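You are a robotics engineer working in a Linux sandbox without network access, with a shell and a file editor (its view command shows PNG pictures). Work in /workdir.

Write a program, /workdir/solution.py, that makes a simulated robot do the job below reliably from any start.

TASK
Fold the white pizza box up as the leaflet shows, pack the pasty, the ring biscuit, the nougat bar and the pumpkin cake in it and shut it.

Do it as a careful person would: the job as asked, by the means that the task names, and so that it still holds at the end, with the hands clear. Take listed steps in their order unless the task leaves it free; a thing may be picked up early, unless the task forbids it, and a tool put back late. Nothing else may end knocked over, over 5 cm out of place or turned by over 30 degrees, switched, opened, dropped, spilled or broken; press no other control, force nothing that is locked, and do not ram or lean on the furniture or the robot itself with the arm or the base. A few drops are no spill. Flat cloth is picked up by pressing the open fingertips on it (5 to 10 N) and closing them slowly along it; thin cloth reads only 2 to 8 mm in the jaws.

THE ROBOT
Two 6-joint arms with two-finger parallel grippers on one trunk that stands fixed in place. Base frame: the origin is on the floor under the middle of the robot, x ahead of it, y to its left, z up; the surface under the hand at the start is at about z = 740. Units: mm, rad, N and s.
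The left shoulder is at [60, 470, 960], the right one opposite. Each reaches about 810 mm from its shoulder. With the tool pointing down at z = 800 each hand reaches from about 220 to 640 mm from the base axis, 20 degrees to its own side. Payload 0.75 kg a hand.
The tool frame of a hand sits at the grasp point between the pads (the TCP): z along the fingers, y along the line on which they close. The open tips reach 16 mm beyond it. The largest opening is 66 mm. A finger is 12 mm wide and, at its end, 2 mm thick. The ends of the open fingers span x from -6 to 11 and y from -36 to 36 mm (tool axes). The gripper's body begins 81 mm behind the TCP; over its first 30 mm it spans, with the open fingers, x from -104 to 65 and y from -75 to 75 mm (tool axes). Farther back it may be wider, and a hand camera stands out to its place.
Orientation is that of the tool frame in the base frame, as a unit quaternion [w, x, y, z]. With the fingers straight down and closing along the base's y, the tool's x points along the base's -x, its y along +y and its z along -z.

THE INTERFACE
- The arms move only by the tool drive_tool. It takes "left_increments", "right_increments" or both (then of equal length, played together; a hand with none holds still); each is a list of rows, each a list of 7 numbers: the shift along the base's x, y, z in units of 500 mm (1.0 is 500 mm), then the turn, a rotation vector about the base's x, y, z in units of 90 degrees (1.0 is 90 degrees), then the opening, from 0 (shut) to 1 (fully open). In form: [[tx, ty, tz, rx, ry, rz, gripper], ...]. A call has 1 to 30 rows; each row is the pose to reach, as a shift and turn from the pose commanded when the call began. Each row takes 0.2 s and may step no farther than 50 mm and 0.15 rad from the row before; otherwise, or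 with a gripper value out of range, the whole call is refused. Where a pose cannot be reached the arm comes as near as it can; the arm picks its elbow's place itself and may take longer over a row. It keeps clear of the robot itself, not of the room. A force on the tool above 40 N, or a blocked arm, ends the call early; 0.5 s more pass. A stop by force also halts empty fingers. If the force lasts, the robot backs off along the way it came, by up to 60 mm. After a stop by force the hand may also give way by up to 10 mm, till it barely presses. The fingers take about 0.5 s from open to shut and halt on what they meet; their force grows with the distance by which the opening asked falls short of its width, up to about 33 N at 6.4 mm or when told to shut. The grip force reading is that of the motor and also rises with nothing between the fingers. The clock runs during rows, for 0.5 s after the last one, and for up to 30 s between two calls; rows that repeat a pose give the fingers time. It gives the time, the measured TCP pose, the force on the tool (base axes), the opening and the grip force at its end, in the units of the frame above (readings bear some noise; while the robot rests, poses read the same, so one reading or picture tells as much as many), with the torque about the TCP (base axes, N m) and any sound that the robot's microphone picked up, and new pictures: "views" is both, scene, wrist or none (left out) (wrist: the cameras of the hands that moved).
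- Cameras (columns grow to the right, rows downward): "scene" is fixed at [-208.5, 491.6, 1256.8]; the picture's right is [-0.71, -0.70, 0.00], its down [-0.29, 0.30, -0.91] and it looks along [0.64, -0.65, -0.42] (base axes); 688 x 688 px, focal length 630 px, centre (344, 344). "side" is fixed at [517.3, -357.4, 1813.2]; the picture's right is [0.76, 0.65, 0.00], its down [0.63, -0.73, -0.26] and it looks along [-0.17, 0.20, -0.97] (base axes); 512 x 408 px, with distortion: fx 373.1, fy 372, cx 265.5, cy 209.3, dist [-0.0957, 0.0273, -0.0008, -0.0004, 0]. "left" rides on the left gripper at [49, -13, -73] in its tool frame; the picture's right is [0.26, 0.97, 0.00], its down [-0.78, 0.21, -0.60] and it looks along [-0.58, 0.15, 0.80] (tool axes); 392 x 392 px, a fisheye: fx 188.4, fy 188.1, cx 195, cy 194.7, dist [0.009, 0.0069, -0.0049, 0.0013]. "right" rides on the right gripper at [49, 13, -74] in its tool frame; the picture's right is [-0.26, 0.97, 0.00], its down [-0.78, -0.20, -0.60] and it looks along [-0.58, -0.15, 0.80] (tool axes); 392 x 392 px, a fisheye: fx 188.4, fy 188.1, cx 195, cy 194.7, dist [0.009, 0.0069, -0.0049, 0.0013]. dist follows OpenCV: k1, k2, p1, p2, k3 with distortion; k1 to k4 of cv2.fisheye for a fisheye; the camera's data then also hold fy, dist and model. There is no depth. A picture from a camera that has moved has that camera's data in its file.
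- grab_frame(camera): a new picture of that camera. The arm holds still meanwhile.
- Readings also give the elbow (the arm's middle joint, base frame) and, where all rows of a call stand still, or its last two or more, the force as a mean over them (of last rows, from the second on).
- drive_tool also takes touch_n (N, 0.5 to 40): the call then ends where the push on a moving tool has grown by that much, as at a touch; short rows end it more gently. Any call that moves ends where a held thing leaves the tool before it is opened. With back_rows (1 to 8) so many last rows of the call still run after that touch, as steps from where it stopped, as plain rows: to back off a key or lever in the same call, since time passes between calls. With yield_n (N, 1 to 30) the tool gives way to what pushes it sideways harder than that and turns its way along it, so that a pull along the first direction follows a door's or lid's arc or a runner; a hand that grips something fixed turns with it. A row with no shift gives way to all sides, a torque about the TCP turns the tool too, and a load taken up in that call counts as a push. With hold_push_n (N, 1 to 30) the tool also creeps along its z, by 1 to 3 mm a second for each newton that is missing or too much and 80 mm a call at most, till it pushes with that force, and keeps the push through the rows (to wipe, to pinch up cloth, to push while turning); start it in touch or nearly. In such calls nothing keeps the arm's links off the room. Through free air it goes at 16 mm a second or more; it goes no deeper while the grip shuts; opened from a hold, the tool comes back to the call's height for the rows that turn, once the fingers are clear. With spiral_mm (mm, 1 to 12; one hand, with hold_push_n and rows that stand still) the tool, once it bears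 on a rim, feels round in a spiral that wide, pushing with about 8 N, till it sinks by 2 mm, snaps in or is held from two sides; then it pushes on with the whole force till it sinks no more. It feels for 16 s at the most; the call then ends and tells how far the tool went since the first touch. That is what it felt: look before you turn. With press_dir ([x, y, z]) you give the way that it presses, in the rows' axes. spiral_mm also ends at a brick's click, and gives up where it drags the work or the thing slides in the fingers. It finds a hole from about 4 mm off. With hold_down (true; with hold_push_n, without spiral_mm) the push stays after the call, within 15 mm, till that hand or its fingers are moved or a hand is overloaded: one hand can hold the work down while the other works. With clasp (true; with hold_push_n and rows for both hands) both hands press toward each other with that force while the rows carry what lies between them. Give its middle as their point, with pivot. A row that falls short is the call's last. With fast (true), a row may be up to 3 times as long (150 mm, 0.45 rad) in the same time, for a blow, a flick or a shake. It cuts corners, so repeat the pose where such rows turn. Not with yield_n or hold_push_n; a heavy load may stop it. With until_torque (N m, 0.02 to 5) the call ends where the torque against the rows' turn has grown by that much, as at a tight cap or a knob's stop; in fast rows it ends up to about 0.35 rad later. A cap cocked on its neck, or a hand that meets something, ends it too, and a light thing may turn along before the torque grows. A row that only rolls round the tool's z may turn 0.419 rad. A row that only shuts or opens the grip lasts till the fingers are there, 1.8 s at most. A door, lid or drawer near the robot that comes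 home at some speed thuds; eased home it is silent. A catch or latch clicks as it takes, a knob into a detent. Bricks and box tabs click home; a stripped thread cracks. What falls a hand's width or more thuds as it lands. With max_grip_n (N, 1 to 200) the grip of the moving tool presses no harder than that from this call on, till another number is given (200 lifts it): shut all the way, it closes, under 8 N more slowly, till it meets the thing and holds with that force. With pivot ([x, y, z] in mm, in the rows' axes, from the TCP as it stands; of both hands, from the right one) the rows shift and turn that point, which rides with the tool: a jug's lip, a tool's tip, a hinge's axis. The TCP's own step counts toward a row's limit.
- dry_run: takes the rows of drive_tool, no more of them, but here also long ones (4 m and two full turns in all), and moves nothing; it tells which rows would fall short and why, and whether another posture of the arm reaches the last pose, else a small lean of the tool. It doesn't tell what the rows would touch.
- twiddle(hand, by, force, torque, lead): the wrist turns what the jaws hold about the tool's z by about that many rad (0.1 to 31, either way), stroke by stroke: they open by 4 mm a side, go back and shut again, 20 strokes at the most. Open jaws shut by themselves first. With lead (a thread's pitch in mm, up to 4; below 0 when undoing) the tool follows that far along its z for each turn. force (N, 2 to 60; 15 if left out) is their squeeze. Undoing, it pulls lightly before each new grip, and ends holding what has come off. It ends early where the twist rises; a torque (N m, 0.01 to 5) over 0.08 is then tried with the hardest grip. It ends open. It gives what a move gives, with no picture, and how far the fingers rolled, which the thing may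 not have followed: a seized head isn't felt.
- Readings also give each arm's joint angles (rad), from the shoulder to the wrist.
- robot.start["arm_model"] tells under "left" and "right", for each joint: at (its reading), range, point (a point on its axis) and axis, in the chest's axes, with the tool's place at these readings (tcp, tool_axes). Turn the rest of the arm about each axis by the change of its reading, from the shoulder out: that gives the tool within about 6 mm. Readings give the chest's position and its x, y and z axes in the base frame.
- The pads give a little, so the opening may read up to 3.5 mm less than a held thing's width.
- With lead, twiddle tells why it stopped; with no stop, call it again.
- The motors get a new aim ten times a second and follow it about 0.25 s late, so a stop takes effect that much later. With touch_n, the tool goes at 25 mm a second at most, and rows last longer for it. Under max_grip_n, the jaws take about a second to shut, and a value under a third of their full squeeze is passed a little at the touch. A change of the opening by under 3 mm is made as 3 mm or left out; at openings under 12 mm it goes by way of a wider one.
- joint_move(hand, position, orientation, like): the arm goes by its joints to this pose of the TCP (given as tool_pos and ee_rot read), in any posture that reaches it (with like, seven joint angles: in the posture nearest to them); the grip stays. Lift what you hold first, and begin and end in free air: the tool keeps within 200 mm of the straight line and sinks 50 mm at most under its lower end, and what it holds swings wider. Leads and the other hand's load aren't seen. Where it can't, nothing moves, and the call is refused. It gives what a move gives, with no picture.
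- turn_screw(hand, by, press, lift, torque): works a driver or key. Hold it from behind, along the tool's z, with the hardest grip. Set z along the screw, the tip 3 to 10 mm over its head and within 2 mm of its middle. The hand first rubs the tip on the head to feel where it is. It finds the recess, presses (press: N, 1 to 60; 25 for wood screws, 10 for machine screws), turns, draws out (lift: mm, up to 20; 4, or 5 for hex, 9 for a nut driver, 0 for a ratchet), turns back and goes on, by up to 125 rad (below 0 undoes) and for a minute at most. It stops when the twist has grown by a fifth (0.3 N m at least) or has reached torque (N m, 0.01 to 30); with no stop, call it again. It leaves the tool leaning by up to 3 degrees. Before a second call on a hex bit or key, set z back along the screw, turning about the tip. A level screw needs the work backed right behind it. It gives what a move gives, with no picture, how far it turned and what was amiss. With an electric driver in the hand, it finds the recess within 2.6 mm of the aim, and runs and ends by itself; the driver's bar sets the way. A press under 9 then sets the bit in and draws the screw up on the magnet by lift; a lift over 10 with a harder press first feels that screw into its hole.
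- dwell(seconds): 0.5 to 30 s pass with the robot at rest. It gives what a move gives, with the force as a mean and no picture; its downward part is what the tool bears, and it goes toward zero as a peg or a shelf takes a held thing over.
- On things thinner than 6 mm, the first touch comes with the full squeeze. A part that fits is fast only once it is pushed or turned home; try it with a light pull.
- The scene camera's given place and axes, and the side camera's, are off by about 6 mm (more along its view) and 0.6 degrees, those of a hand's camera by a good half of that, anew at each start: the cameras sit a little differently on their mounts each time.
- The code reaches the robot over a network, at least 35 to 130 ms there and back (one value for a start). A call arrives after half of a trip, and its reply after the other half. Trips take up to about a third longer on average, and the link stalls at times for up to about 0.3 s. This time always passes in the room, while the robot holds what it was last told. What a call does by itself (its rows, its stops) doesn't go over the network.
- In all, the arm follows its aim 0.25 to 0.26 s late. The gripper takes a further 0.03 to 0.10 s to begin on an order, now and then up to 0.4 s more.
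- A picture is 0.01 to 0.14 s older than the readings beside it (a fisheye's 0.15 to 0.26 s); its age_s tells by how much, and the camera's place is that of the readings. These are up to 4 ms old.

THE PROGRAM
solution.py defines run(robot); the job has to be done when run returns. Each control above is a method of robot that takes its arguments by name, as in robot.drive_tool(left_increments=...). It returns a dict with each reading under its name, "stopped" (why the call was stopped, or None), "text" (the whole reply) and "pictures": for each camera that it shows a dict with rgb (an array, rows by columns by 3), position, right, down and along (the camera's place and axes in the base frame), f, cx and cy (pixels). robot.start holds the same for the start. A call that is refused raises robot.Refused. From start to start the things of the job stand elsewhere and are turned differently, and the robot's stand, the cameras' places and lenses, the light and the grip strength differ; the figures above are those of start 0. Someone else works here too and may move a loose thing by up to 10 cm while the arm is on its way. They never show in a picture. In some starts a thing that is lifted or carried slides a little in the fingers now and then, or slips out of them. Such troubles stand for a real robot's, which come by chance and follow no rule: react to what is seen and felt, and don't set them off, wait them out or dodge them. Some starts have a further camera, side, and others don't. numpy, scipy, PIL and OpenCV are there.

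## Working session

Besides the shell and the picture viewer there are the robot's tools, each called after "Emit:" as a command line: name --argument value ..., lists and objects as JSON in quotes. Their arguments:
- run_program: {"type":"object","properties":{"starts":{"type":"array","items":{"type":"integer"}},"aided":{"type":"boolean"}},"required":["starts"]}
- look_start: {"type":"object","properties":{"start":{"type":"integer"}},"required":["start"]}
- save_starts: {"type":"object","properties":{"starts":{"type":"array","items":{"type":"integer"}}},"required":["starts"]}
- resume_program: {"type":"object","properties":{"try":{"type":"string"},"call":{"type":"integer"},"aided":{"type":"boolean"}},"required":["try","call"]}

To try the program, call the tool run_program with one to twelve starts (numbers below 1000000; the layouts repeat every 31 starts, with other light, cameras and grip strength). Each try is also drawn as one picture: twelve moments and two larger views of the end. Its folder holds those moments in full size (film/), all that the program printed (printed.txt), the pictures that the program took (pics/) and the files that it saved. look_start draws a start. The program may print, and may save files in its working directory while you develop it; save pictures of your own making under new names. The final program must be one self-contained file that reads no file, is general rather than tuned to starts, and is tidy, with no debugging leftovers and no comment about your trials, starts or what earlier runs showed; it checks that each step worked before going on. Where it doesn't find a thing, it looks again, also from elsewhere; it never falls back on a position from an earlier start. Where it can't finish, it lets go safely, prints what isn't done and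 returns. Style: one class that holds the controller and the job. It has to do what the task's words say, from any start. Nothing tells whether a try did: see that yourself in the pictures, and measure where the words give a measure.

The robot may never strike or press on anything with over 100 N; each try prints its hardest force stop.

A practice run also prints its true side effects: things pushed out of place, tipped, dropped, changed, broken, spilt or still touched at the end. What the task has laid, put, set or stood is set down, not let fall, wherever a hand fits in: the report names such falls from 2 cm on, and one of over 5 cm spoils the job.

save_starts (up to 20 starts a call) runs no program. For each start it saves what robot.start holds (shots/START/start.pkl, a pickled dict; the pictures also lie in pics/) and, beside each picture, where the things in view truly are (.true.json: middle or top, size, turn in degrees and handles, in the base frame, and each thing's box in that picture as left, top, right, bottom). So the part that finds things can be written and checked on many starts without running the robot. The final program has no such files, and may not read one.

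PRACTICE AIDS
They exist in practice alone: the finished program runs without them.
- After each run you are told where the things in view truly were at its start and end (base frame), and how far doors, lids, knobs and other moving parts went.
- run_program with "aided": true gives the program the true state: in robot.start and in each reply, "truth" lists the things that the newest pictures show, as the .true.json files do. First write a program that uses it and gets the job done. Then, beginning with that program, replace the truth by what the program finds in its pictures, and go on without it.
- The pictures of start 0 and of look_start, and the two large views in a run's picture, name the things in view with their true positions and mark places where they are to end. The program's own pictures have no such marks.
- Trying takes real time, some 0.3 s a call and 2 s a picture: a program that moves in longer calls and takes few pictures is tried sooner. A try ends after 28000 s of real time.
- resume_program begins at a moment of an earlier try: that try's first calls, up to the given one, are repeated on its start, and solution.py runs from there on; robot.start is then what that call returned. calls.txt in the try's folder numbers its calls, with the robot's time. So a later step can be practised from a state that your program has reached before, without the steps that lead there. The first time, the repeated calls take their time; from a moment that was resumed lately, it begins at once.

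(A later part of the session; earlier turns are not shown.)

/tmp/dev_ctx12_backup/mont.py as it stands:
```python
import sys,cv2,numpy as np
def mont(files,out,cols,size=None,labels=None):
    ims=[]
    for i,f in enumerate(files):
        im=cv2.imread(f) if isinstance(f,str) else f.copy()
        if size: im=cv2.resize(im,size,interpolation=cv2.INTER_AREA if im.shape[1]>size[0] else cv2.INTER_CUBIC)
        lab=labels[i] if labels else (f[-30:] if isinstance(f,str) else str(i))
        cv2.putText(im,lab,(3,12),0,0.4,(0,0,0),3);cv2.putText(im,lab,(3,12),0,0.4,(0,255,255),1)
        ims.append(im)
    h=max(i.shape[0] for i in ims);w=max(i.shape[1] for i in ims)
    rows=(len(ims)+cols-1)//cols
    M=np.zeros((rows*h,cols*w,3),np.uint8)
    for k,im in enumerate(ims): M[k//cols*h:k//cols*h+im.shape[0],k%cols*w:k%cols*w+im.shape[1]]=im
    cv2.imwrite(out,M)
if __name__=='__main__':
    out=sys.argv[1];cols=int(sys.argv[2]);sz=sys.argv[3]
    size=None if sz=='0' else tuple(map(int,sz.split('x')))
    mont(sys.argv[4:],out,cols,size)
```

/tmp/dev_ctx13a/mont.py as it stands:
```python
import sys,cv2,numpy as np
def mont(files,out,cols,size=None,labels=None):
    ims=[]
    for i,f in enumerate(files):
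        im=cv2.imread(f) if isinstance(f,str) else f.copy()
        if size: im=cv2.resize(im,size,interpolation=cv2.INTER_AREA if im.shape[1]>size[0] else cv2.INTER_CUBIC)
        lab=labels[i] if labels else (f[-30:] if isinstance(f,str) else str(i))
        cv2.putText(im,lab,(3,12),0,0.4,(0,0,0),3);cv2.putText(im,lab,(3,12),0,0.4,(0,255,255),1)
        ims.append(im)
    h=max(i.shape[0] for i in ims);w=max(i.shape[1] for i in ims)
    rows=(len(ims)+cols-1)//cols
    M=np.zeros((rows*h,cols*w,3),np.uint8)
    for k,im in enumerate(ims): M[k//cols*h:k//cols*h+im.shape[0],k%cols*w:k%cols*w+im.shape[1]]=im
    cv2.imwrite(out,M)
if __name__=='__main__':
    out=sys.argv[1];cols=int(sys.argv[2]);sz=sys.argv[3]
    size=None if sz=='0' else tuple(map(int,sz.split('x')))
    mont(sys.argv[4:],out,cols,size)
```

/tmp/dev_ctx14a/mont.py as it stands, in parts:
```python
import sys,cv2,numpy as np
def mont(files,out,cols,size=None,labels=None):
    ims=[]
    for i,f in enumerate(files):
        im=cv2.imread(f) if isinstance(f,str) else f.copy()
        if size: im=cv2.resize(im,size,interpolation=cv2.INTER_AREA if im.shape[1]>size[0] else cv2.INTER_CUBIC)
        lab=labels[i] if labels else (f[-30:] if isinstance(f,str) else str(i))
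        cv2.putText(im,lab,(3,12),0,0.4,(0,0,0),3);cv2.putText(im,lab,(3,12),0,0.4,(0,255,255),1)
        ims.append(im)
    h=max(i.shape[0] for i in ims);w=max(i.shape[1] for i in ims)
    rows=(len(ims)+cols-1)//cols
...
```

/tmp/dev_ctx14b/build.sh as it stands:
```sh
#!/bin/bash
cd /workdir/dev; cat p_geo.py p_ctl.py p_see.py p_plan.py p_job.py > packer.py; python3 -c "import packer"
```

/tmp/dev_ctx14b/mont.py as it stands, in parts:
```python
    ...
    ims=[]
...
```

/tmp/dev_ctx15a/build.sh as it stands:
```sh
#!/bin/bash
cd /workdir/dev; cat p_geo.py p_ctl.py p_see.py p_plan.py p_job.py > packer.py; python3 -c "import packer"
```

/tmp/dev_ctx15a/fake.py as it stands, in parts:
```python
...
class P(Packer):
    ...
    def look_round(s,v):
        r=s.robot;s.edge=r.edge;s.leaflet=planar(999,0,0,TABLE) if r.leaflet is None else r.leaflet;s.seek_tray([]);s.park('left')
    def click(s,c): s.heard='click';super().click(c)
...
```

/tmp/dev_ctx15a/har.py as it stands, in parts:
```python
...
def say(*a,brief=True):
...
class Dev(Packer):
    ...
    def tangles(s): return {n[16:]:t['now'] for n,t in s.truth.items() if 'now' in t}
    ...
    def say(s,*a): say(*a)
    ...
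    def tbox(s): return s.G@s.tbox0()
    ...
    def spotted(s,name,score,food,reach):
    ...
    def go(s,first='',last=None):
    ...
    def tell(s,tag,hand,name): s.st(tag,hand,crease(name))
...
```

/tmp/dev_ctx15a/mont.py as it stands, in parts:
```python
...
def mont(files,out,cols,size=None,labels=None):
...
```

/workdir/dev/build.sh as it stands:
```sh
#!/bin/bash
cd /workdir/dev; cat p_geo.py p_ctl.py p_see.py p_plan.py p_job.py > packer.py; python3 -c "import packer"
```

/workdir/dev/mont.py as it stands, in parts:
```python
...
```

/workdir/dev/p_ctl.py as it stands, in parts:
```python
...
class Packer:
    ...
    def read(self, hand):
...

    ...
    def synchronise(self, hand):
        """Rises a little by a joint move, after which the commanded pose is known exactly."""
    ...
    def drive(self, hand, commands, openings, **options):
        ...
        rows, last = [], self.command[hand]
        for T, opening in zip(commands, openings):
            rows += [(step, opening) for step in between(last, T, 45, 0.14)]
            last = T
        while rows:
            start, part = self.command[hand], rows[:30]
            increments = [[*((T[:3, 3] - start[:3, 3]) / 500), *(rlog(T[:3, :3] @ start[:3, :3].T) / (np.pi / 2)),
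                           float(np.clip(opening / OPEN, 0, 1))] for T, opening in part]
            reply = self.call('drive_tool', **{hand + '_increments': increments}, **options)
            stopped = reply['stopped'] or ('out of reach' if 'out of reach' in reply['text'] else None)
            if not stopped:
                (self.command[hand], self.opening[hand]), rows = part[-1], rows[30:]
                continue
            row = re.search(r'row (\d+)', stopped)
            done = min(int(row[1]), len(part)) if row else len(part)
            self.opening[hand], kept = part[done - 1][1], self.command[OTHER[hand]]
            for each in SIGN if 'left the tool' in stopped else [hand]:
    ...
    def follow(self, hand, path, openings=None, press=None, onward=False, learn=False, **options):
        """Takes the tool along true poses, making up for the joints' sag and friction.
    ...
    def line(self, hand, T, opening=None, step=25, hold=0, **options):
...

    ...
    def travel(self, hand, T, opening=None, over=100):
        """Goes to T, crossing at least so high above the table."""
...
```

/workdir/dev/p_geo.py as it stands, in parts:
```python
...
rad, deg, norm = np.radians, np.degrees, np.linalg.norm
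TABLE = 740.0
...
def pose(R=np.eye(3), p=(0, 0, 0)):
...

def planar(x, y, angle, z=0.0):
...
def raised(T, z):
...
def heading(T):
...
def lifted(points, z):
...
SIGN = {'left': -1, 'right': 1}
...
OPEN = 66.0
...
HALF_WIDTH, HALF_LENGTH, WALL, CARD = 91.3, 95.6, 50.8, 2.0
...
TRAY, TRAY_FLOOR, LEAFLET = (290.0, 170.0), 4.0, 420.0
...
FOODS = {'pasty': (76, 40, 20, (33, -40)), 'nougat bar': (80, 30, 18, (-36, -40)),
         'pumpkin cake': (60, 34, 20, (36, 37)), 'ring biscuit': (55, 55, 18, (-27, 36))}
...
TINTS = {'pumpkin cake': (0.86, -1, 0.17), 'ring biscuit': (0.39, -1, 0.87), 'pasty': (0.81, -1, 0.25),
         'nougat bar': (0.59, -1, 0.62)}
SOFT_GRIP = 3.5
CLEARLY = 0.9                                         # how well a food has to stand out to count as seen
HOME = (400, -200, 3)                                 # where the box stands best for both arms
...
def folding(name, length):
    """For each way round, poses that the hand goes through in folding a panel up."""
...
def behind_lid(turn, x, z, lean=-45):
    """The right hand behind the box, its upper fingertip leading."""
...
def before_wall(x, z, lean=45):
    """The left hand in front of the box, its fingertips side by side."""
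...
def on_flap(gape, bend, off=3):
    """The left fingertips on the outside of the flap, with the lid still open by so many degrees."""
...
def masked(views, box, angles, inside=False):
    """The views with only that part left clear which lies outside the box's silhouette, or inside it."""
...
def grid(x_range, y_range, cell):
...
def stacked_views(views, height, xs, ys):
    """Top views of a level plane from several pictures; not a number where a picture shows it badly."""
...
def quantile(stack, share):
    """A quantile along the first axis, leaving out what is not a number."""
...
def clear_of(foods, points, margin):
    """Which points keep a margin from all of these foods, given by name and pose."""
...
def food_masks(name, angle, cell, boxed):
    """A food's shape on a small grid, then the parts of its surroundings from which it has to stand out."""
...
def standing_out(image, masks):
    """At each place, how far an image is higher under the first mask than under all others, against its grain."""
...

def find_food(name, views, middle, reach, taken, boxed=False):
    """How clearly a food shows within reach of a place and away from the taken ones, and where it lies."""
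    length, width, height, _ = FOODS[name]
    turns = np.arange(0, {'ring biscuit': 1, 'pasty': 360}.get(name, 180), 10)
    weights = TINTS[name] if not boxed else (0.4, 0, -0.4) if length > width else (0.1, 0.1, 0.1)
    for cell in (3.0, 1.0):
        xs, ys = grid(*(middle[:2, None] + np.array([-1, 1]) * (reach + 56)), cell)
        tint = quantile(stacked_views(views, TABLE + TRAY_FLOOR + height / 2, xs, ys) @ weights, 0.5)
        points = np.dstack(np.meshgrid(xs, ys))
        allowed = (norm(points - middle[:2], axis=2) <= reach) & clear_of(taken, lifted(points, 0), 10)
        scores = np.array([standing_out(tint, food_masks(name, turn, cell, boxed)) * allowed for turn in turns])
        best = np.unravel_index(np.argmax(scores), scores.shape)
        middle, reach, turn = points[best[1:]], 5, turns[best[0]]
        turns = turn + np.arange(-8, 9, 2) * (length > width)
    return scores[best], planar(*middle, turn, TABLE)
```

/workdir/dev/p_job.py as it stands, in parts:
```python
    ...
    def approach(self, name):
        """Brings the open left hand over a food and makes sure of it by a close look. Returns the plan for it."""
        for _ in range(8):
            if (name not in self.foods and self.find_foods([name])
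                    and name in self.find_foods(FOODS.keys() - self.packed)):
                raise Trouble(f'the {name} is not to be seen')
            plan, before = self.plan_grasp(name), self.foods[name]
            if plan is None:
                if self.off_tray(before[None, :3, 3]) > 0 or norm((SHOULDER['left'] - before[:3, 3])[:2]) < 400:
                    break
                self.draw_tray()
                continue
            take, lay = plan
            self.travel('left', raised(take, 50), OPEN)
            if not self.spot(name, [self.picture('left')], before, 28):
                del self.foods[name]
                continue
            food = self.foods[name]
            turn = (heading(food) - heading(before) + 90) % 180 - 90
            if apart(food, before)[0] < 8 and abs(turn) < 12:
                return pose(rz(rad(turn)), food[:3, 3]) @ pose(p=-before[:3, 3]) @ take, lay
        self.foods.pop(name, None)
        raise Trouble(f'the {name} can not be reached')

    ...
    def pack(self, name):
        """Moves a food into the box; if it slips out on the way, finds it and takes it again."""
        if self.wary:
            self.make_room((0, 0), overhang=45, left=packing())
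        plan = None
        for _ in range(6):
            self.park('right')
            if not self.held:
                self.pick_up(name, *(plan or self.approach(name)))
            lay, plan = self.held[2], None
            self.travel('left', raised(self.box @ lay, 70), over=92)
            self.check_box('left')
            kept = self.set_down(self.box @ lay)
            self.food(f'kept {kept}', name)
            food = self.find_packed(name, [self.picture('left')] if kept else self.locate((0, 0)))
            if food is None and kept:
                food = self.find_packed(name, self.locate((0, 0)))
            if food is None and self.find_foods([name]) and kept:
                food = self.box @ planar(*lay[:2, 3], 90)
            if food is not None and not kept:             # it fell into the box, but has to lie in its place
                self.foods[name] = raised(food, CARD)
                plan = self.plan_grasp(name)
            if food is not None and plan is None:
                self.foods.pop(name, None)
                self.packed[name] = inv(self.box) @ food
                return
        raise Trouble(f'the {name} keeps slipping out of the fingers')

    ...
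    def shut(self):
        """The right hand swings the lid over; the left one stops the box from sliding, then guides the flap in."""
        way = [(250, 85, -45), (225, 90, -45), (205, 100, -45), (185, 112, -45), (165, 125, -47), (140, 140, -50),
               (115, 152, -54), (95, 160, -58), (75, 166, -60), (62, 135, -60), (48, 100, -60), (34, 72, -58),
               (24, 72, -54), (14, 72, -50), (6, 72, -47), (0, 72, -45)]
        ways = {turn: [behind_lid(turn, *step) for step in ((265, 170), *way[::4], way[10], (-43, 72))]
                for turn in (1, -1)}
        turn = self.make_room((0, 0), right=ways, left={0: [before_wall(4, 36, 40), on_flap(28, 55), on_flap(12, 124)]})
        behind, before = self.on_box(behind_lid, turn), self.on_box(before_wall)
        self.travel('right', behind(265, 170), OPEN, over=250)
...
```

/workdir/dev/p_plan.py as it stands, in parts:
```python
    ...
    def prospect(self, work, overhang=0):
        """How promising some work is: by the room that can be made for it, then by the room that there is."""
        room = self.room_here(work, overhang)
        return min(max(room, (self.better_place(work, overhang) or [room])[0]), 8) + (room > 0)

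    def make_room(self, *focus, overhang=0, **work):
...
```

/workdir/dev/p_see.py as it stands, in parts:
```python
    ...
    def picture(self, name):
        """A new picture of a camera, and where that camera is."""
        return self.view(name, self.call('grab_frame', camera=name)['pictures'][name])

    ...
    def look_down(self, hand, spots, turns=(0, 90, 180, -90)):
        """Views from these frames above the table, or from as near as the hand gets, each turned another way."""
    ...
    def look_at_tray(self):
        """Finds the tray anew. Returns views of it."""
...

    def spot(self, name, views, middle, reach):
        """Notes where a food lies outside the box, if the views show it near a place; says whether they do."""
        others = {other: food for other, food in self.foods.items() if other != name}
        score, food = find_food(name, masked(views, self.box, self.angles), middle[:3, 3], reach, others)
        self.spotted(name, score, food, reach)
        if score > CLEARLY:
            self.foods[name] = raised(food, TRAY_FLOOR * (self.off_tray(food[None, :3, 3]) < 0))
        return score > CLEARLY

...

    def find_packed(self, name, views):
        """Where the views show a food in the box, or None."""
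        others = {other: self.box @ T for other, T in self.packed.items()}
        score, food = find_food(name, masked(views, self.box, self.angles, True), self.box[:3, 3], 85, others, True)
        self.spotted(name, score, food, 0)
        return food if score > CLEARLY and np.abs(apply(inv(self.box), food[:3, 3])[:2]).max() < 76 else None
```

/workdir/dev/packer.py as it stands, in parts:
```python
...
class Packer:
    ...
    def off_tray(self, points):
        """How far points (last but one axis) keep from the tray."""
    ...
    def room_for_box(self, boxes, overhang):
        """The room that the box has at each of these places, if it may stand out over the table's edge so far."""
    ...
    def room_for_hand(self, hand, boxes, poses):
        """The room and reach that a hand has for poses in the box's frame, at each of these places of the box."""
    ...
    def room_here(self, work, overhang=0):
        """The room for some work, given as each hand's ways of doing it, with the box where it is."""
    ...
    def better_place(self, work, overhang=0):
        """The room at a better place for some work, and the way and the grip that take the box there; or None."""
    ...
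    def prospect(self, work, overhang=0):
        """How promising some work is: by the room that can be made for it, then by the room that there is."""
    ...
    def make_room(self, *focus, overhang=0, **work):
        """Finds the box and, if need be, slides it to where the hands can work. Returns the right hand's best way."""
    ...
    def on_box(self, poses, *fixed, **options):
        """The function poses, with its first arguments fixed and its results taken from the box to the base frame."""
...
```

```bash
cd /workdir/dev; cat > /tmp/e.py <<'EOF'
def sub(f,a,b):
    s=open(f).read(); assert s.count(a)==1,(f,a,s.count(a)); open(f,'w').write(s.replace(a,b))
EOF
cat > /tmp/e1.py <<'EOF'
exec(open('/tmp/e.py').read())
s=open('p_geo.py').read();a=s.index('def find_food(')
s=s[:a]+'''def find_food(name, views, middle, reach, taken, edge, boxed=False):
    """How clearly a food shows within reach of a place, behind the table's edge and off the taken ones, and its pose.

    Its own tint picks it out. In glare only a part of it keeps that tint, so its outline may go by brightness instead.
    """
    length, width, height, _ = FOODS[name]
    turns, marks = np.arange(0, {'ring biscuit': 1, 'pasty': 360}.get(name, 180), 10), []
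    tints = [TINTS[name], (0.6, 0, 0)] if not boxed else [(0.5, 0.4, -0.7) if length > width else (0.1, 0.1, 0.1)]
    for cell, reach, count in ((3.0, reach, 1), (2.0, 16, 2), (1.0, 4, 2)):
        xs, ys = grid(*(middle[:2, None] + np.array([-1, 1]) * (reach + 56)), cell)
        stack = stacked_views(views, TABLE + TRAY_FLOOR + height / 2, xs, ys)
        images = [quantile(stack @ weights, 0.5) for weights in tints[:count]]
        points = np.dstack(np.meshgrid(xs, ys))
        allowed = (norm(points - middle[:2], axis=2) <= reach) & (xs > edge) & clear_of(taken, lifted(points, 0), 10)
        scores = np.array([[standing_out(image, food_masks(name, turn, cell, boxed)) for turn in turns]
                           for image in images]).max(0) * allowed
        best = np.unravel_index(np.argmax(scores), scores.shape)
        middle, turn = points[best[1:]], turns[best[0]]
        marks.append(scores[best])
        if count > 1:
            turns = turn + np.arange(-8, 9, 2) * (length > width)
    return (marks[0] + marks[-1]) / 2, planar(*middle, turn, TABLE)
'''
open('p_geo.py','w').write(s)
s=open('p_see.py').read();a=s.index('    def spot(');b=s.index('    def find_packed')
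s=s[:a]+'''    def spot(self, name, views, middle, reach, least=CLEARLY):
        """How clearly the views show a food near a place, outside the box. If clearly enough, notes where it lies."""
        others = {other: food for other, food in self.foods.items() if other != name}
        score, food = find_food(name, masked(views, self.box, self.angles), middle[:3, 3], reach, others, self.edge)
        self.spotted(name, score, food, reach)
        if score > least:
            self.foods[name] = raised(food, TRAY_FLOOR * (self.off_tray(food[None, :3, 3]) < 0))
        return score

    def find_foods(self, names, least=CLEARLY):
        """Looks for these foods on the tray and, in doubt, all round it and the box. Returns those it doesn't find."""
        views = self.look_at_tray()
        self.foods = {name: food for name, food in self.foods.items() if name not in names}
        scores = {name: self.spot(name, views, self.tray, 150, least) for name in TINTS if name in names}
        doubtful = [name for name, score in scores.items() if score < SURELY]
        if doubtful:
            middle = planar(*(self.tray + self.box)[:2, 3] / 2, 0, TABLE)
            views += self.look_down('left', [middle @ planar(x, y, 0, 200) for x in (-90, 90) for y in (-60, 160)])
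            for name in doubtful:
                self.spot(name, views, middle, 350, max(scores[name] + 0.2, least))
        return [name for name in scores if name not in self.foods]

'''+s[b:]
open('p_see.py','w').write(s)
sub('p_see.py',"""        score, food = find_food(name, masked(views, self.box, self.angles, True), self.box[:3, 3], 85, others, True)
""","""        views = masked(views, self.box, self.angles, True)
        score, food = find_food(name, views, self.box[:3, 3], 85, others, self.edge, True)
""")
sub('p_geo.py',"CLEARLY = 0.9                                         # how well a food has to stand out to count as seen","CLEARLY, SURELY = 0.9, 1.25                           # how well a food has to stand out to count as seen")
sub('p_job.py',"if not self.spot(name, [self.picture('left')], before, 28):","if self.spot(name, [self.picture('left')], before, 28) <= CLEARLY:")
sub('p_job.py',"if food is None and self.find_foods([name]) and kept:","if food is None and self.find_foods([name], SURELY if kept else CLEARLY) and kept:")
EOF
python /tmp/e1.py; sh build.sh; cat > t55.py <<'EOF'
from har import *
class R: start={}
def load(run,n=None):
    S=pickle.load(open(f'/workdir/runs/{run}/states.pkl','rb'));return Dev(R,(run,n or min(S)))
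if __name__=='__main__':
    c=load('104_start1016');print(c.edge,c.leaflet[:2,3],heading(c.leaflet),c.box[:2,3],heading(c.box),c.tray[:2,3],heading(c.tray))
    M=pickle.load(open('maps.pkl','rb'))[24];print([m if np.isscalar(m) else (m[:2,3],round(heading(m))) for m in M])
    for side in('left side','right side'):
        w={'right':folding(side,WALL)};b=c.better_place(w)
        print(side,c.room_here(w),b and (b[0],b[1][-1][:2,3]),c.prospect(w))
        ys=range(-200,-40,12);print('  ',list(ys))
        for x in range(370,480,10):
            B=np.array([planar(x,y,heading(c.box),TABLE) for y in ys])
            print(x,c.room_for_box(B,0).round(),np.max([c.room_for_hand('right',B,p) for p in w['right'].values()],0).round())
EOF
python t55.py; grep -n "PLATFORM" p_geo.py
```

```text
196.0 [ 604. -142.] -13.0 [ 372.1 -107.3] -34.72257515476113 [420. 210.] 14.0
[(array([ 376.1, -109.6]), -35), np.float64(150.24065137190917), (array([ 606.9, -146.6]), -15), (array([427. , 207.6]), 13)]
left side -74.1141784255658 (np.float64(-12.245862857062946), array([440., -88.])) -12.245862857062946
   [-200, -188, -176, -164, -152, -140, -128, -116, -104, -92, -80, -68, -56, -44]
370 [-82. -82. -82. -82. -82. -82. -82. -82. -82. -82. -82. -82. -82. -82.] [63. 66. 68. 71. 74. 76. 79. 80. 81. 79. 71. 64. 56. 48.]
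380 [-72. -72. -72. -72. -72. -72. -72. -72. -72. -72. -72. -72. -72. -72.] [53. 56. 59. 61. 64. 67. 69. 72. 75. 71. 63. 56. 48. 41.]
390 [-62. -62. -62. -62. -62. -62. -62. -62. -62. -62. -62. -62. -62. -62.] [43. 46. 49. 52. 54. 57. 60. 62. 65. 63. 56. 48. 41. 33.]
400 [-52. -52. -52. -52. -52. -52. -52. -52. -52. -52. -52. -52. -52. -52.] [34. 36. 39. 42. 45. 47. 50. 53. 55. 55. 48. 40. 33. 25.]
410 [-42. -42. -42. -42. -42. -42. -42. -42. -42. -42. -42. -42. -42. -42.] [24. 27. 29. 32. 35. 37. 40. 43. 46. 46. 39. 32. 25. 18.]
420 [-32. -32. -32. -32. -32. -32. -32. -32. -32. -32. -32. -32. -32. -32.] [14. 17. 20. 22. 25. 28. 30. 33. 36. 38. 31. 24. 17. 10.]
430 [-26. -23. -22. -22. -22. -22. -22. -22. -22. -22. -22. -22. -22. -22.] [ 5.  7. 10. 13. 15. 18. 21. 23. 26. 29. 23. 16.  9.  2.]
440 [-35. -33. -30. -27. -25. -22. -19. -16. -14. -12. -12. -12. -19. -19.] [-5. -3.  0.  3.  6.  8. 11. 14. 16. 19. 15.  8.  1. -6.]
450 [-45. -42. -40. -37. -34. -32. -29. -26. -23. -21. -18. -15. -19. -19.] [-15. -12. -10.  -7.  -4.  -1.   1.   4.   7.   9.   7.  -0.  -7. -14.]
460 [-55. -52. -49. -47. -44. -41. -39. -36. -33. -31. -28. -25. -22. -20.] [-25. -22. -19. -17. -14. -11.  -9.  -6.  -3.  -0.  -2.  -8. -15. -22.]
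470 [-65. -62. -59. -56. -54. -51. -48. -46. -43. -40. -38. -35. -32. -29.] [-34. -32. -29. -26. -24. -21. -18. -16. -13. -10. -10. -17. -23. -30.]
right side -74.1141784255658 (np.float64(-12.245862857062946), array([440., -88.])) -12.245862857062946
   [-200, -188, -176, -164, -152, -140, -128, -116, -104, -92, -80, -68, -56, -44]
370 [-82. -82. -82. -82. -82. -82. -82. -82. -82. -82. -82. -82. -82. -82.] [10. 10. 10. 10. 10. 10. 10. 10. 10. 10. 10. 10. 10. 10.]
380 [-72. -72. -72. -72. -72. -72. -72. -72. -72. -72. -72. -72. -72. -72.] [20. 20. 20. 20. 20. 20. 20. 20. 20. 20. 20. 20. 20. 20.]
390 [-62. -62. -62. -62. -62. -62. -62. -62. -62. -62. -62. -62. -62. -62.] [30. 30. 30. 30. 30. 30. 30. 30. 30. 30. 30. 30. 30. 30.]
400 [-52. -52. -52. -52. -52. -52. -52. -52. -52. -52. -52. -52. -52. -52.] [40. 40. 40. 40. 40. 40. 40. 40. 40. 40. 40. 40. 37. 34.]
410 [-42. -42. -42. -42. -42. -42. -42. -42. -42. -42. -42. -42. -42. -42.] [50. 50. 50. 50. 50. 50. 50. 50. 50. 50. 47. 43. 35. 27.]
420 [-32. -32. -32. -32. -32. -32. -32. -32. -32. -32. -32. -32. -32. -32.] [60. 60. 60. 60. 60. 60. 60. 60. 57. 50. 43. 35. 27. 19.]
430 [-26. -23. -22. -22. -22. -22. -22. -22. -22. -22. -22. -22. -22. -22.] [70. 70. 70. 70. 70. 67. 64. 57. 50. 42. 35. 27. 20. 12.]
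440 [-35. -33. -30. -27. -25. -22. -19. -16. -14. -12. -12. -12. -19. -19.] [80. 80. 77. 75. 68. 62. 55. 49. 42. 34. 27. 20. 12.  4.]
450 [-45. -42. -40. -37. -34. -32. -29. -26. -23. -21. -18. -15. -19. -19.] [81. 78. 72. 66. 60. 54. 47. 40. 34. 26. 19. 12.  4. -3.]
460 [-55. -52. -49. -47. -44. -41. -39. -36. -33. -31. -28. -25. -22. -20.] [ 72.  69.  63.  57.  51.  45.  39.  32.  25.  18.  11.   4.  -3. -11.]
470 [-65. -62. -59. -56. -54. -51. -48. -46. -43. -40. -38. -35. -32. -29.] [ 62.  60.  54.  49.  43.  37.  30.  24.  17.  10.   3.  -4. -11. -19.]
19:PLATFORM_FRONT, PLATFORM_TOP = 165.0, 833.0
```

```bash
cd /workdir/dev; cat > /tmp/e2.py <<'EOF'
exec(open('/tmp/e.py').read())
sub('p_plan.py',"""            room = self.room_here(work, overhang)
            better = self.better_place(work, overhang) if room < (-3 * count or self.wary) else None
""","""            for beyond in overhang + np.array([0, 25, 50]):   # where room is short, it may stand out farther
                room = self.room_here(work, beyond)
                better = self.better_place(work, beyond) if room < (-3 * count or self.wary) else None
                if (better or [room])[0] > -8:
                    break
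""")
EOF
python /tmp/e2.py; sh build.sh; cd ../runs/103_start1017; ls pics/*.png | tail -22 | tr '\n' ' '; cat pics/908_right.json | head -c 900; echo; sed -n '905,926p' calls.txt | tr '\n' ';' | sed 's/ s / /g;s/drive_tool/d/g;s/grab_frame/PIC/g'; grep -n joint_move calls.txt | awk '{print $1}' | cut -d: -f1 | tr '\n' ' '; echo; grep joint_move ../104_start1017/calls.txt | awk '{print $1}' | tr '\n' ' '
```

```text
pics/897_left.png pics/900_left.png pics/903_right.png pics/906_right.png pics/908_right.png pics/915_right.png pics/917_right.png pics/920_left.png pics/922_left.png pics/929_left.png pics/935_left.png pics/937_left.png pics/944_left.png pics/950_left.png pics/952_left.png pics/961_left.png pics/967_left.png pics/970_left.png pics/977_left.png pics/983_left.png pics/986_right.png pics/988_right.png {"position": [334.0, -98.7, 911.3], "right": [0.1363, 0.9891, -0.0549], "down": [0.7932, -0.0758, 0.6042], "along": [0.5934, -0.126, -0.7949], "f": 188.4, "cx": 195.0, "cy": 194.7, "fy": 188.1, "dist": [0.009, 0.0069, -0.0049, 0.0013], "model": "fisheye", "age_s": 0.18}
905 2073.6 PIC;906 2080.3 d;907 2083.2 d;908 2083.3 PIC;909 2084.7 d;910 2086.1 d;911 2087.6 d;912 2090.5 d;913 2092.1 d;914 2096.6 d;915 2096.7 PIC;916 2098.8 d;917 2100.6 d;918 2102.8 d;919 2104.5 d;920 2106.2 d;921 2106.2 PIC;922 2112.6 d;923 2116.0 d;924 2116.1 PIC;925 2120.8 d;926 2120.9 PIC;1 2 89 103 182 185 228 564 748 827 935 936 953 954 969 970 985 986 
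1 2 168 210 556 643 820 
```

```bash
cd /workdir/runs/103_start1017; python - <<'EOF'
import glob,sys
sys.path.insert(0,'/workdir/dev')
from mont import mont
P=sorted(glob.glob('pics/*.png'),key=lambda f:int(f[5:].split('_')[0]))[3:]
P=sorted(glob.glob('pics/*.png'),key=lambda f:int(f[5:].split('_')[0]))
C=[int(l.split()[0]) for l in open('calls.txt') if 'grab' in l]
print(len(P),len(C));P=P[-len(C):];M=dict(zip(C,P))
K=[c for c in C if 826<c<836 or 922<c<942];print(K,[M[k] for k in K])
mont([M[k] for k in K],'/workdir/dev/m1.png',4,(330,330),[str(k) for k in K])
EOF
sed -n '795,830p' calls.txt | tr '\n' ';' | sed 's/ s / /g;s/drive_tool/d/g;s/grab_frame/PIC/g'; echo;  sed -n '80,106p' calls.txt | tr '\n' ';' | sed 's/ s / /g;s/drive_tool/d/g;s/grab_frame/PIC/g';echo;  sed -n '172,188p' calls.txt | tr '\n' ';' | sed 's/ s / /g;s/drive_tool/d/g;s/grab_frame/PIC/g'
```

```text
248 244
[830, 832, 835, 924, 926, 939, 941] ['pics/890_right.png', 'pics/892_right.png', 'pics/895_left.png', 'pics/986_right.png', 'pics/988_right.png', 'pics/1001_right.png', 'pics/1003_right.png']
795 1848.7 d;796 1850.5 d;797 1852.4 d;798 1855.2 d;799 1855.2 PIC;800 1859.8 d;801 1859.8 PIC;802 1866.7 d;803 1867.6 d;804 1873.0 d;805 1873.1 PIC;806 1874.6 d;807 1875.8 d;808 1877.0 d;809 1879.2 d;810 1880.8 d;811 1883.1 d;812 1884.3 d;813 1886.2 d;814 1888.2 d;815 1890.4 d;816 1892.5 d;817 1894.9 d;818 1897.3 d;819 1899.2 d;820 1902.8 dwell;821 1905.3 d;822 1907.1 d;823 1909.3 d;824 1910.4 d;825 1912.2 d;826 1914.3 d;827 1915.1 joint_move;828 1920.7 d;829 1923.2 d;830 1923.3 PIC;
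80 225.1 d;81 226.9 d;82 228.6 d;83 231.9 d;84 236.8 d;85 237.8 d;86 238.6 d;87 242.1 d;88 244.3 d;89 245.1 joint_move;90 247.4 d;91 247.5 PIC;92 251.9 d;93 251.9 PIC;94 256.8 d;95 256.9 PIC;96 258.6 d;97 260.4 d;98 262.2 d;99 266.6 d;100 267.4 d;101 270.9 d;102 273.1 d;103 273.9 joint_move;104 276.3 d;105 276.3 PIC;106 280.7 d;
172 437.1 PIC;173 441.5 d;174 441.5 PIC;175 446.4 d;176 446.5 PIC;177 448.2 d;178 450.0 d;179 451.8 d;180 455.6 d;181 456.9 d;182 457.7 joint_move;183 460.7 d;184 463.7 d;185 464.5 joint_move;186 466.2 d;187 466.3 PIC;188 470.6 d;
```

View /workdir/dev/m1.png

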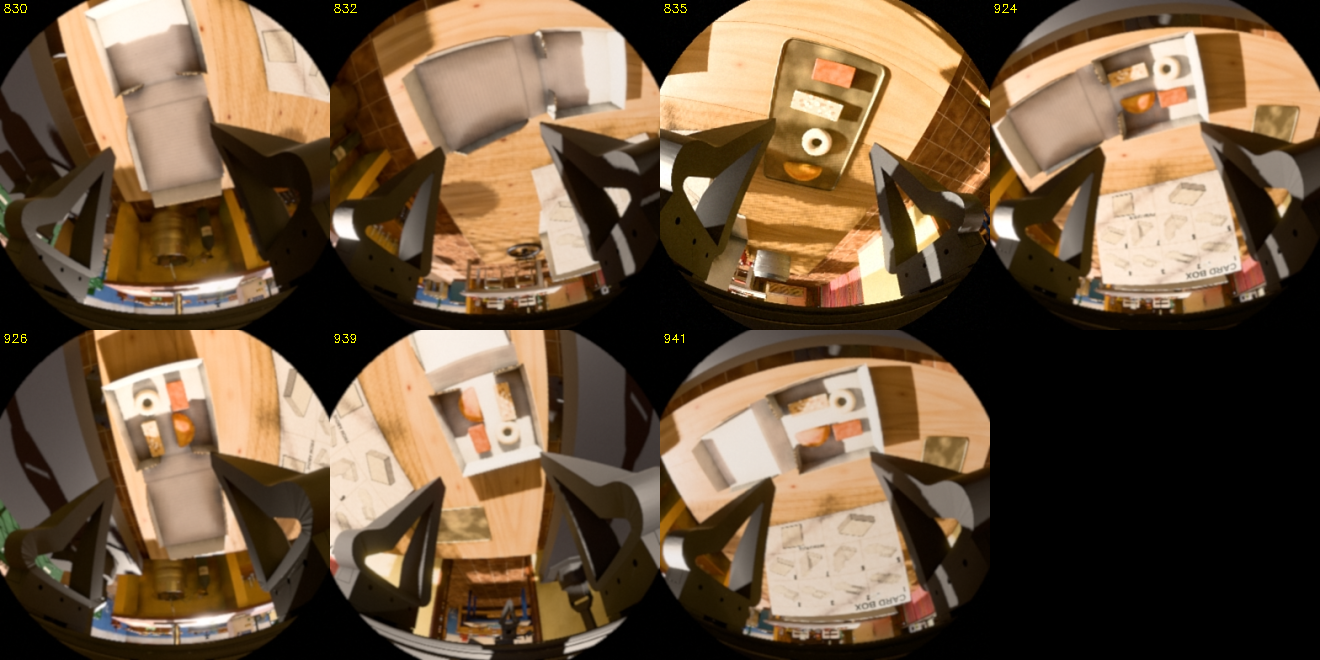

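```bash
cd /workdir; cat > solution.py <<'EOF'
import sys; sys.path.insert(0,'/workdir/dev')
from har import *
@main
def run(robot):
    c=Dev(robot,('104_start1017',914)); c.show=('K','L','P')
    for h in SIGN: c.synchronise(h)
    c.box=c.tbox(); say(c.tangles())
    way = [(250, 85, -45), (225, 90, -45), (205, 100, -45), (185, 112, -45), (165, 125, -47), (140, 140, -50),
               (115, 152, -54), (95, 160, -58), (75, 166, -60), (62, 135, -60), (48, 100, -60), (34, 72, -58),
               (24, 72, -54), (14, 72, -50), (6, 72, -47), (0, 72, -45)]
    ways = {turn: [behind_lid(turn, *step) for step in ((265, 170), *way[::4], way[10], (-43, 72))] for turn in (1, -1)}
    turn = c.make_room((0, 0), right=ways, left={0: [before_wall(4, 36, 40), on_flap(28, 55), on_flap(12, 124)]})
    behind, before = c.on_box(behind_lid, turn), c.on_box(before_wall)
    say('turn',turn)
    c.travel('right', behind(265, 170), OPEN, over=250)
    c.travel('left', before(16, 70, 40), 60)
    c.line('left', before(14, 40, 40))
    c.line('left', before(4, 36, 40), learn=True)
    c.line('right', behind(*way[0])); c.picture('scene'); c.tell('0','right','back wall')
    for s in ((237,87),(225,90),(215,95),(205,100),(195,106),(185,112),(175,118),(165,125),(140,140)):
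        c.follow('right',[behind(*s)],onward=True); c.picture('scene'); c.tell(str(s),'right','back wall')
EOF
```

```text
(no output)
```

Emit:
resume_program --try "103_start1017" --call 926 --aided true

```text
start 1017: the program ran to its end; ended at 2155 s after 30 calls; force stops 1, the hardest at 40 N; side effects: bake box lid is still touched; picture: runs/105_start1017/film.png
truly, at the start (base frame, mm): white pizza box middle [412.0, -108.0, 741.0], turned 173.0 degrees; pasty middle [617.0, 255.0, 754.0], turned -84.0 degrees; white pizza box inside top [412.0, -110.0, 742.0], turned 173.0 degrees; ring biscuit middle [539.0, 264.0, 753.0], turned -88.0 degrees; nougat bar middle [472.0, 243.0, 753.0], turned -91.0 degrees; pumpkin cake middle [414.0, 251.0, 754.0], turned -86.0 degrees; white pizza box right side middle [297.0, -93.0, 741.0], turned to 0.0 degrees (shut 90.0, open 0.0); white pizza box right front ear middle [312.0, 28.0, 741.0], turned to -0.0 degrees (shut 90.0, open 0.0); white pizza box front wall middle [428.0, 12.0, 741.0], turned to -0.0 degrees (shut 90.0, open 0.0); white pizza box wall top middle [431.0, 40.0, 741.0], turned to -0.0 degrees (shut 90.0, open 0.0); white pizza box right back ear middle [282.0, -213.0, 741.0], turned to 0.0 degrees (shut 90.0, open 0.0); white pizza box back wall middle [397.0, -228.0, 741.0], turned to -0.0 degrees (shut 90.0, open 0.0); white pizza box inner wall middle [435.0, 67.0, 741.0], turned to 0.0 degrees (shut 90.0, open 0.0); baking sheet middle [518.0, 251.0, 744.0], turned -88.0 degrees; white pizza box left side middle [528.0, -123.0, 741.0], turned to 0.0 degrees (shut 90.0, open 0.0); white pizza box left front ear middle [543.0, -2.0, 741.0], turned to -0.0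 degrees (shut 90.0, open 0.0)
truly, at the end (base frame, mm): white pizza box middle [325.0, -92.0, 741.0], turned -172.0 degrees; pasty middle [361.0, -127.0, 753.0], turned -83.0 degrees; white pizza box inside top [325.0, -93.0, 742.0], turned -172.0 degrees; ring biscuit middle [291.0, -59.0, 751.0], turned -168.0 degrees; nougat bar middle [293.0, -139.0, 751.0], turned -82.0 degrees; pumpkin cake middle [353.0, -51.0, 752.0], turned -81.0 degrees; white pizza box wall top middle [311.0, 0.0, 792.0], turned to 90.0 degrees (shut 90.0, open 0.0); white pizza box front wall middle [311.0, 3.0, 767.0], turned to 89.4 degrees (shut 90.0, open 0.0); white pizza box inner wall middle [311.0, -3.0, 767.0], turned to 89.2 degrees (shut 90.0, open 0.0); white pizza box right front ear middle [249.0, -9.0, 767.0], turned to 89.6 degrees (shut 90.0, open 0.0); white pizza box left front ear middle [373.0, 9.0, 767.0], turned to 89.6 degrees (shut 90.0, open 0.0); white pizza box lid flap middle [359.0, -327.0, 940.0], turned to 58.7 degrees (shut 90.0, open 0.0); white pizza box lid middle [352.0, -276.0, 850.0], turned to 1.0 degrees (shut 90.0, open 0.0); white pizza box left lid wing middle [434.0, -251.0, 866.0], turned to 96.9 degrees (shut 90.0, open 0.0); white pizza box right lid wing middle [263.0, -276.0, 866.0], turned to 90.2 degrees (shut 90.0, open 0.0); white pizza box right side middle [234.0, -105.0, 767.0], turned to 89.4 degrees (shut 90.0, open 0.0)
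truly, parts that move: white pizza box right side turns from 90 (shut) to 0 (open) degrees: 0 at the start, 0 to 139.7 on the way, 89.4 at the end; white pizza box right front ear turns from 90 (shut) to 0 (open) degrees: -0 at the start, -6.6 to 151.1 on the way, 89.6 at the end; white pizza box front wall turns from 90 (shut) to 0 (open) degrees: -0 at the start, -0.1 to 90.7 on the way, 89.4 at the end; white pizza box wall top turns from 90 (shut) to 0 (open) degrees: -0 at the start, -0 to 149.6 on the way, 90 at the end; white pizza box right back ear turns from 90 (shut) to 0 (open) degrees: 0 at the start, -6.6 to 158.6 on the way, 93.4 at the end; white pizza box back wall turns from 90 (shut) to 0 (open) degrees: -0 at the start, -2.7 to 86 on the way, 26.2 at the end; white pizza box inner wall turns from 90 (shut) to 0 (open) degrees: 0 at the start, -0.4 to 106.4 on the way, 89.2 at the end; white pizza box left side turns from 90 (shut) to 0 (open) degrees: 0 at the start, 0 to 144.5 on the way, 89.2 at the end
```

```bash
cd /workdir; cp dev/solution_v2.txt solution.py; cat runs/105_start1017/full.txt | sed 's/  */ /g' | cut -c1-400; cd runs/105_start1017; python ../../dev/mont.py /workdir/dev/m1.png 4 330x330 $(ls pics/*scene.png | sort -V | tail -8)
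```

```text
{'right side': 89.4, 'right front ear': 89.6, 'front wall': 89.4, 'wall top': 89.9, 'right back ear': 93.4, 'back wall': 26.2, 'inner wall': 89.2, 'left side': 89.2, 'left front ear': 89.6, 'left back ear': 99.0, 'lid': -2.3, 'right lid wing': 90.2, 'left lid wing': 95.8, 'lid flap': 60.2}
loc 920 [ 0.2 2.9 -0.4] 0.63
turn 1
0 [245.3 -4.3 84.7] [291.8 -4.8 37.9] g 66.0 0.0 F [-3. 1. 1.] K26? L-2 P59 box [334.9 -89.4] 10
(237, 87) [232. -4.1 85. ] [278.4 -5. 38.1] g 66.0 0.0 F [ 2. -0. -2.] K26? L-2 P59 box [334.9 -89.4] 10
(225, 90) [220.8 -2.7 88.4] [267.3 -3.3 41.6] g 66.0 0.1 F [ 4. -1. -2.] K26? L-2 P59 box [334.9 -89.4] 10
(215, 95) [211.6 -2.6 93. ] [257.9 -3. 46.2] g 65.8 0.1 F [ 4. -2. -1.] K26? L-2 P59 box [334.9 -89.4] 10
(205, 100) [200.8 -0.8 98.7] [247.2 -1. 51.8] g 66.0 0.0 F [ 1. -1. -2.] K26? L-2 P59 box [336.2 -90.4] 9
(195, 106) [190.6 -0.2 105.5] [237.1 -0.3 58.7] g 66.0 0.0 F [ 3. -2. -2.] K26? L-2 P59 box [336.2 -90.4] 9
(185, 112) [179.2 -0.4 111.4] [225.8 -0.2 64.6] g 66.0 0.1 F [ 3. -0. -2.] K26? L-1 P59 box [336.2 -90.4] 9
(175, 118) [169.6 -0.4 116.7] [216.2 -0.6 69.9] g 66.0 0.0 F [ 0. 0. -1.] K26? L-1 P59 box [336.2 -90.4] 9
(165, 125) [160.3 -0.9 123.7] [206.7 -0.9 76.8] g 66.0 0.1 F [ 5. -1. -2.] K26? L-0 P59 box [336.2 -90.4] 9
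(140, 140) [135.6 -0.8 138.3] [182.1 -0.7 91.4] g 66.0 0.0 F [ 2. -1. -1.] K26? L1 P59 box [336.2 -90.4] 9
```

View /workdir/dev/m1.png

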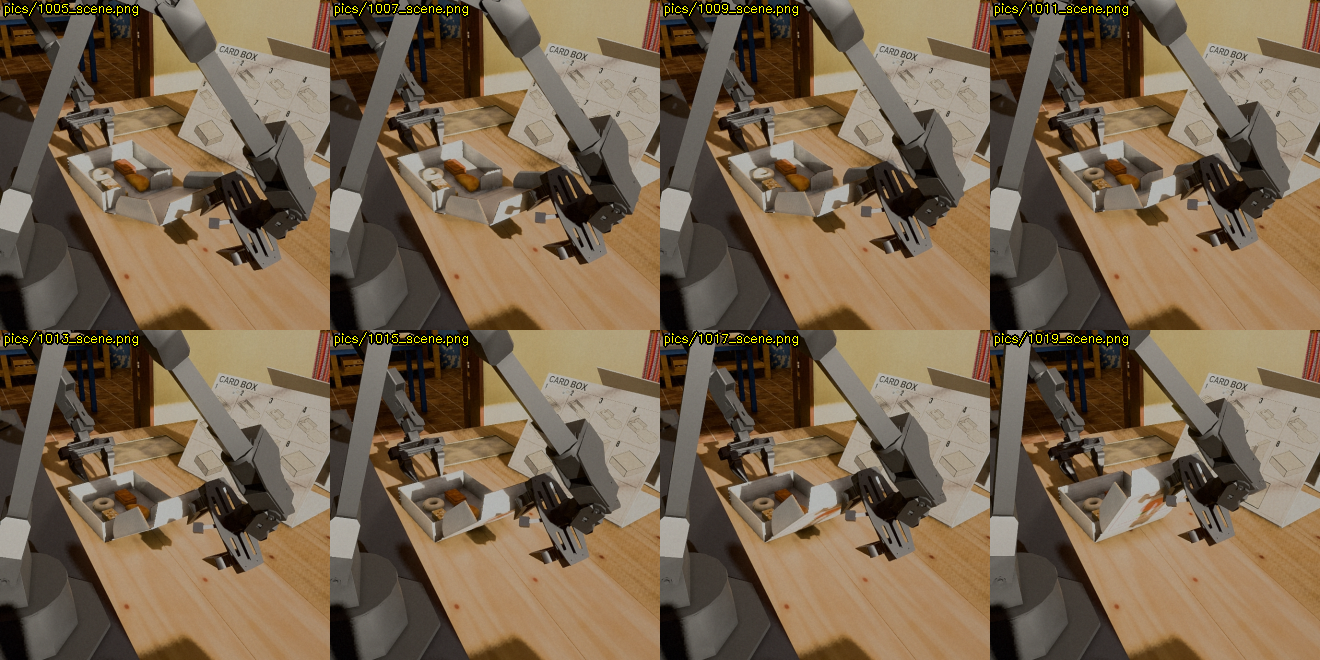

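```bash
cd /workdir/dev; cat > /tmp/e3.py <<'EOF'
exec(open('/tmp/e.py').read())
sub('p_job.py',"way = [(250, 85, -45), (225, 90, -45), (205, 100, -45), (185, 112, -45), (165, 125, -47), (140, 140, -50),","way = [(250, 64, -45), (213, 64, -45), (198, 80, -45), (184, 104, -45), (165, 125, -47), (140, 140, -50),")
sub('p_job.py','''"""The right hand swings the lid over; the left one stops the box from sliding, then guides the flap in."""''','''"""The right hand gets under the lid and swings it over; the left one backs the box, then guides the flap in."""''')
EOF
python /tmp/e3.py; sh build.sh; cd ..; cat > solution.py <<'EOF'
import sys; sys.path.insert(0,'/workdir/dev')
from har import *
@main
def run(robot):
    c=Dev(robot,('104_start1017',914)); c.show=('K','L','P')
    for h in SIGN: c.synchronise(h)
    c.box=c.tbox(); c.go('shutting')
EOF
```

```text
(no output)
```

Emit:
resume_program --try "103_start1017" --call 926 --aided true

```text
start 1017: the program ran to its end; ended at 2238 s after 55 calls; force stops 0; side effects: none; picture: runs/106_start1017/film.png
truly, at the start (base frame, mm): white pizza box middle [412.0, -108.0, 741.0], turned 173.0 degrees; pasty middle [617.0, 255.0, 754.0], turned -84.0 degrees; white pizza box inside top [412.0, -110.0, 742.0], turned 173.0 degrees; ring biscuit middle [539.0, 264.0, 753.0], turned -88.0 degrees; nougat bar middle [472.0, 243.0, 753.0], turned -91.0 degrees; pumpkin cake middle [414.0, 251.0, 754.0], turned -86.0 degrees; white pizza box right side middle [297.0, -93.0, 741.0], turned to 0.0 degrees (shut 90.0, open 0.0); white pizza box right front ear middle [312.0, 28.0, 741.0], turned to -0.0 degrees (shut 90.0, open 0.0); white pizza box front wall middle [428.0, 12.0, 741.0],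 turned to -0.0 degrees (shut 90.0, open 0.0); white pizza box wall top middle [431.0, 40.0, 741.0], turned to -0.0 degrees (shut 90.0, open 0.0); white pizza box right back ear middle [282.0, -213.0, 741.0], turned to 0.0 degrees (shut 90.0, open 0.0); white pizza box back wall middle [397.0, -228.0, 741.0], turned to -0.0 degrees (shut 90.0, open 0.0); white pizza box inner wall middle [435.0, 67.0, 741.0], turned to 0.0 degrees (shut 90.0, open 0.0); baking sheet middle [518.0, 251.0, 744.0], turned -88.0 degrees; white pizza box left side middle [528.0, -123.0, 741.0], turned to 0.0 degrees (shut 90.0, open 0.0); white pizza box left front ear middle [543.0, -2.0, 741.0], turned to -0.0 degrees (shut 90.0, open 0.0)
truly, at the end (base frame, mm): white pizza box middle [324.0, -86.0, 741.0], turned -171.0 degrees; pasty middle [360.0, -120.0, 753.0], turned -83.0 degrees; white pizza box inside top [324.0, -87.0, 742.0], turned -171.0 degrees; ring biscuit middle [290.0, -52.0, 751.0], turned -168.0 degrees; nougat bar middle [293.0, -133.0, 751.0], turned -81.0 degrees; pumpkin cake middle [352.0, -45.0, 752.0], turned -81.0 degrees; white pizza box back wall middle [338.0, -181.0, 767.0], turned to 87.8 degrees (shut 90.0, open 0.0); white pizza box lid middle [325.0, -92.0, 793.0], turned to 91.3 degrees (shut 90.0, open 0.0); white pizza box right back ear middle [274.0, -186.0, 767.0], turned to 91.2 degrees (shut 90.0, open 0.0); white pizza box left back ear middle [400.0, -167.0, 767.0], turned to 92.5 degrees (shut 90.0, open 0.0); white pizza box right lid wing middle [238.0, -101.0, 773.0], turned to 90.2 degrees (shut 90.0, open 0.0); white pizza box left lid wing middle [408.0, -75.0, 773.0], turned to 96.7 degrees (shut 90.0, open 0.0); white pizza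 box right side middle [233.0, -99.0, 767.0], turned to 89.4 degrees (shut 90.0, open 0.0); white pizza box left side middle [414.0, -72.0, 767.0], turned to 89.5 degrees (shut 90.0, open 0.0); white pizza box wall top middle [310.0, 6.0, 792.0], turned to 90.1 degrees (shut 90.0, open 0.0); baking sheet middle [518.0, 251.0, 744.0], turned -88.0 degrees
truly, parts that move: white pizza box right side turns from 90 (shut) to 0 (open) degrees: 0 at the start, 0 to 89.4 on the way, 89.4 at the end; white pizza box right front ear turns from 90 (shut) to 0 (open) degrees: -0 at the start, -0 to -0 on the way, -0 at the end; white pizza box front wall turns from 90 (shut) to 0 (open) degrees: -0 at the start, -0 to 90.3 on the way, 89.4 at the end; white pizza box wall top turns from 90 (shut) to 0 (open) degrees: -0 at the start, -0 to 90.1 on the way, 90.1 at the end; white pizza box right back ear turns from 90 (shut) to 0 (open) degrees: 0 at the start, 0 to 99.8 on the way, 91.2 at the end; white pizza box back wall turns from 90 (shut) to 0 (open) degrees: -0 at the start, -0 to 90.8 on the way, 87.8 at the end; white pizza box inner wall turns from 90 (shut) to 0 (open) degrees: 0 at the start, 0 to 89.2 on the way, 89.1 at the end; white pizza box left side turns from 90 (shut) to 0 (open) degrees: 0 at the start, 0 to 89.5 on the way, 89.5 at the end
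```

```bash
cd /workdir; cp dev/solution_v2.txt solution.py; cd dev; sed -i "s/r=s.robot;s.edge=r.edge;/r=s.robot;s.edge=max(r.edge,float(os.environ.get('EDGE',0)));/" fake.py; EDGE=205 timeout 570 python fake.py 0 24 20 21 22 23 25 26 27 28 29 30 0 1 2 3 4 2>&1 | cut -c1-230
```

```text
24 in4 tray0 fo >440,-88,-35 >460,-100,-35 >400,-196,5 pr >400,-244,-10 lo >400,-196,-0 fo >440,-136,-15 br >350,-76,15 OK 41s
20 in4 tray0 pr >400,-244,-10 lo >400,-196,-0 fo >400,-256,25 ra >400,-196,5 br >350,-76,15 OK 41s
21 in4 tray3 fo >400,-244,0 pr >410,-244,-10 lo >400,-196,0 fo >400,-256,25 ra >400,-196,5 br T130 >350,-76,15 pu >400,-196,5 T128 OK 43s
22 in4 tray0 fo >390,-196,-7 pr >400,-244,-10 lo >400,-196,0 fo >400,-256,25 ra >400,-196,5 br >350,-76,15 OK 38s
23 in4 tray4 sw >400,-196,-0 pr >440,-220,20 lo >400,-196,-0 fo >430,-244,25 ra >400,-196,-0 br T130 >370,-52,5 pu >400,-196,-0 T133 OK 44s
25 in4 tray0 fo >400,-196,5 pr >400,-244,-10 lo >400,-196,-0 fo >430,-244,25 ra >400,-196,5 br >350,-76,15 OK 37s
26 in4 tray0 pr >410,-244,-10 lo >400,-196,0 fo >430,-244,25 ra >400,-196,5 br >330,-76,5 sh >400,-196,5 OK 39s
27 in4 tray2 fo >440,-196,-15 sw >400,-196,5 pr >410,-244,-10 lo >400,-196,0 fo >440,-136,-15 br >350,-76,15 pa T120 pu >400,-196,5 T120 OK 44s
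28 in4 tray3 fo >400,-196,5 pr >410,-244,-10 lo >400,-196,-0 fo >400,-256,25 ra >400,-196,5 br >350,-76,15 pa T30 pu >400,-196,5 T32 OK 40s
29 in4 tray1 fo >400,-196,-0 pr >440,-268,-5 lo >400,-196,-0 fo >440,-280,20 ra >400,-196,-0 br >370,-52,5 pa T125 pu >400,-196,-0 T124 OK 42s
30 in4 tray2 fo >410,-232,-24 >370,-244,0 fo >400,-256,-10 lo >400,-196,-5 fo >450,-160,-20 br T130 >350,-76,15 pu >400,-196,5 T129 OK 44s
0 in4 tray3 fo >400,-256,5 pr >380,-304,-10 lo >380,-196,-5 fo >350,-316,20 ra >400,-196,5 br T130 >350,-76,15 pu >400,-196,5 T128 OK 43s
1 in4 tray0 fo >400,-208,-8 pr >400,-244,-10 nu >380,-196,-5 fo >410,-124,-15 fo >400,-196,-0 br >330,-76,15 OK 40s
2 in4 tray0 fo >380,-316,-0 lo >380,-196,-5 fo >390,-100,-10 fo >390,-196,-0 br >320,-76,5 OK 40s
3 in4 tray1 fo >430,-268,-5 lo >400,-208,0 fo >430,-244,25 ra >400,-196,-0 br T130 >370,-64,15 pu >400,-196,-0 T131 OK 42s
4 in4 tray1 pr >410,-244,-10 lo >400,-196,-0 fo >430,-244,25 ra >400,-196,5 br T130 >350,-76,15 pu >400,-196,5 T129 OK 43s
```

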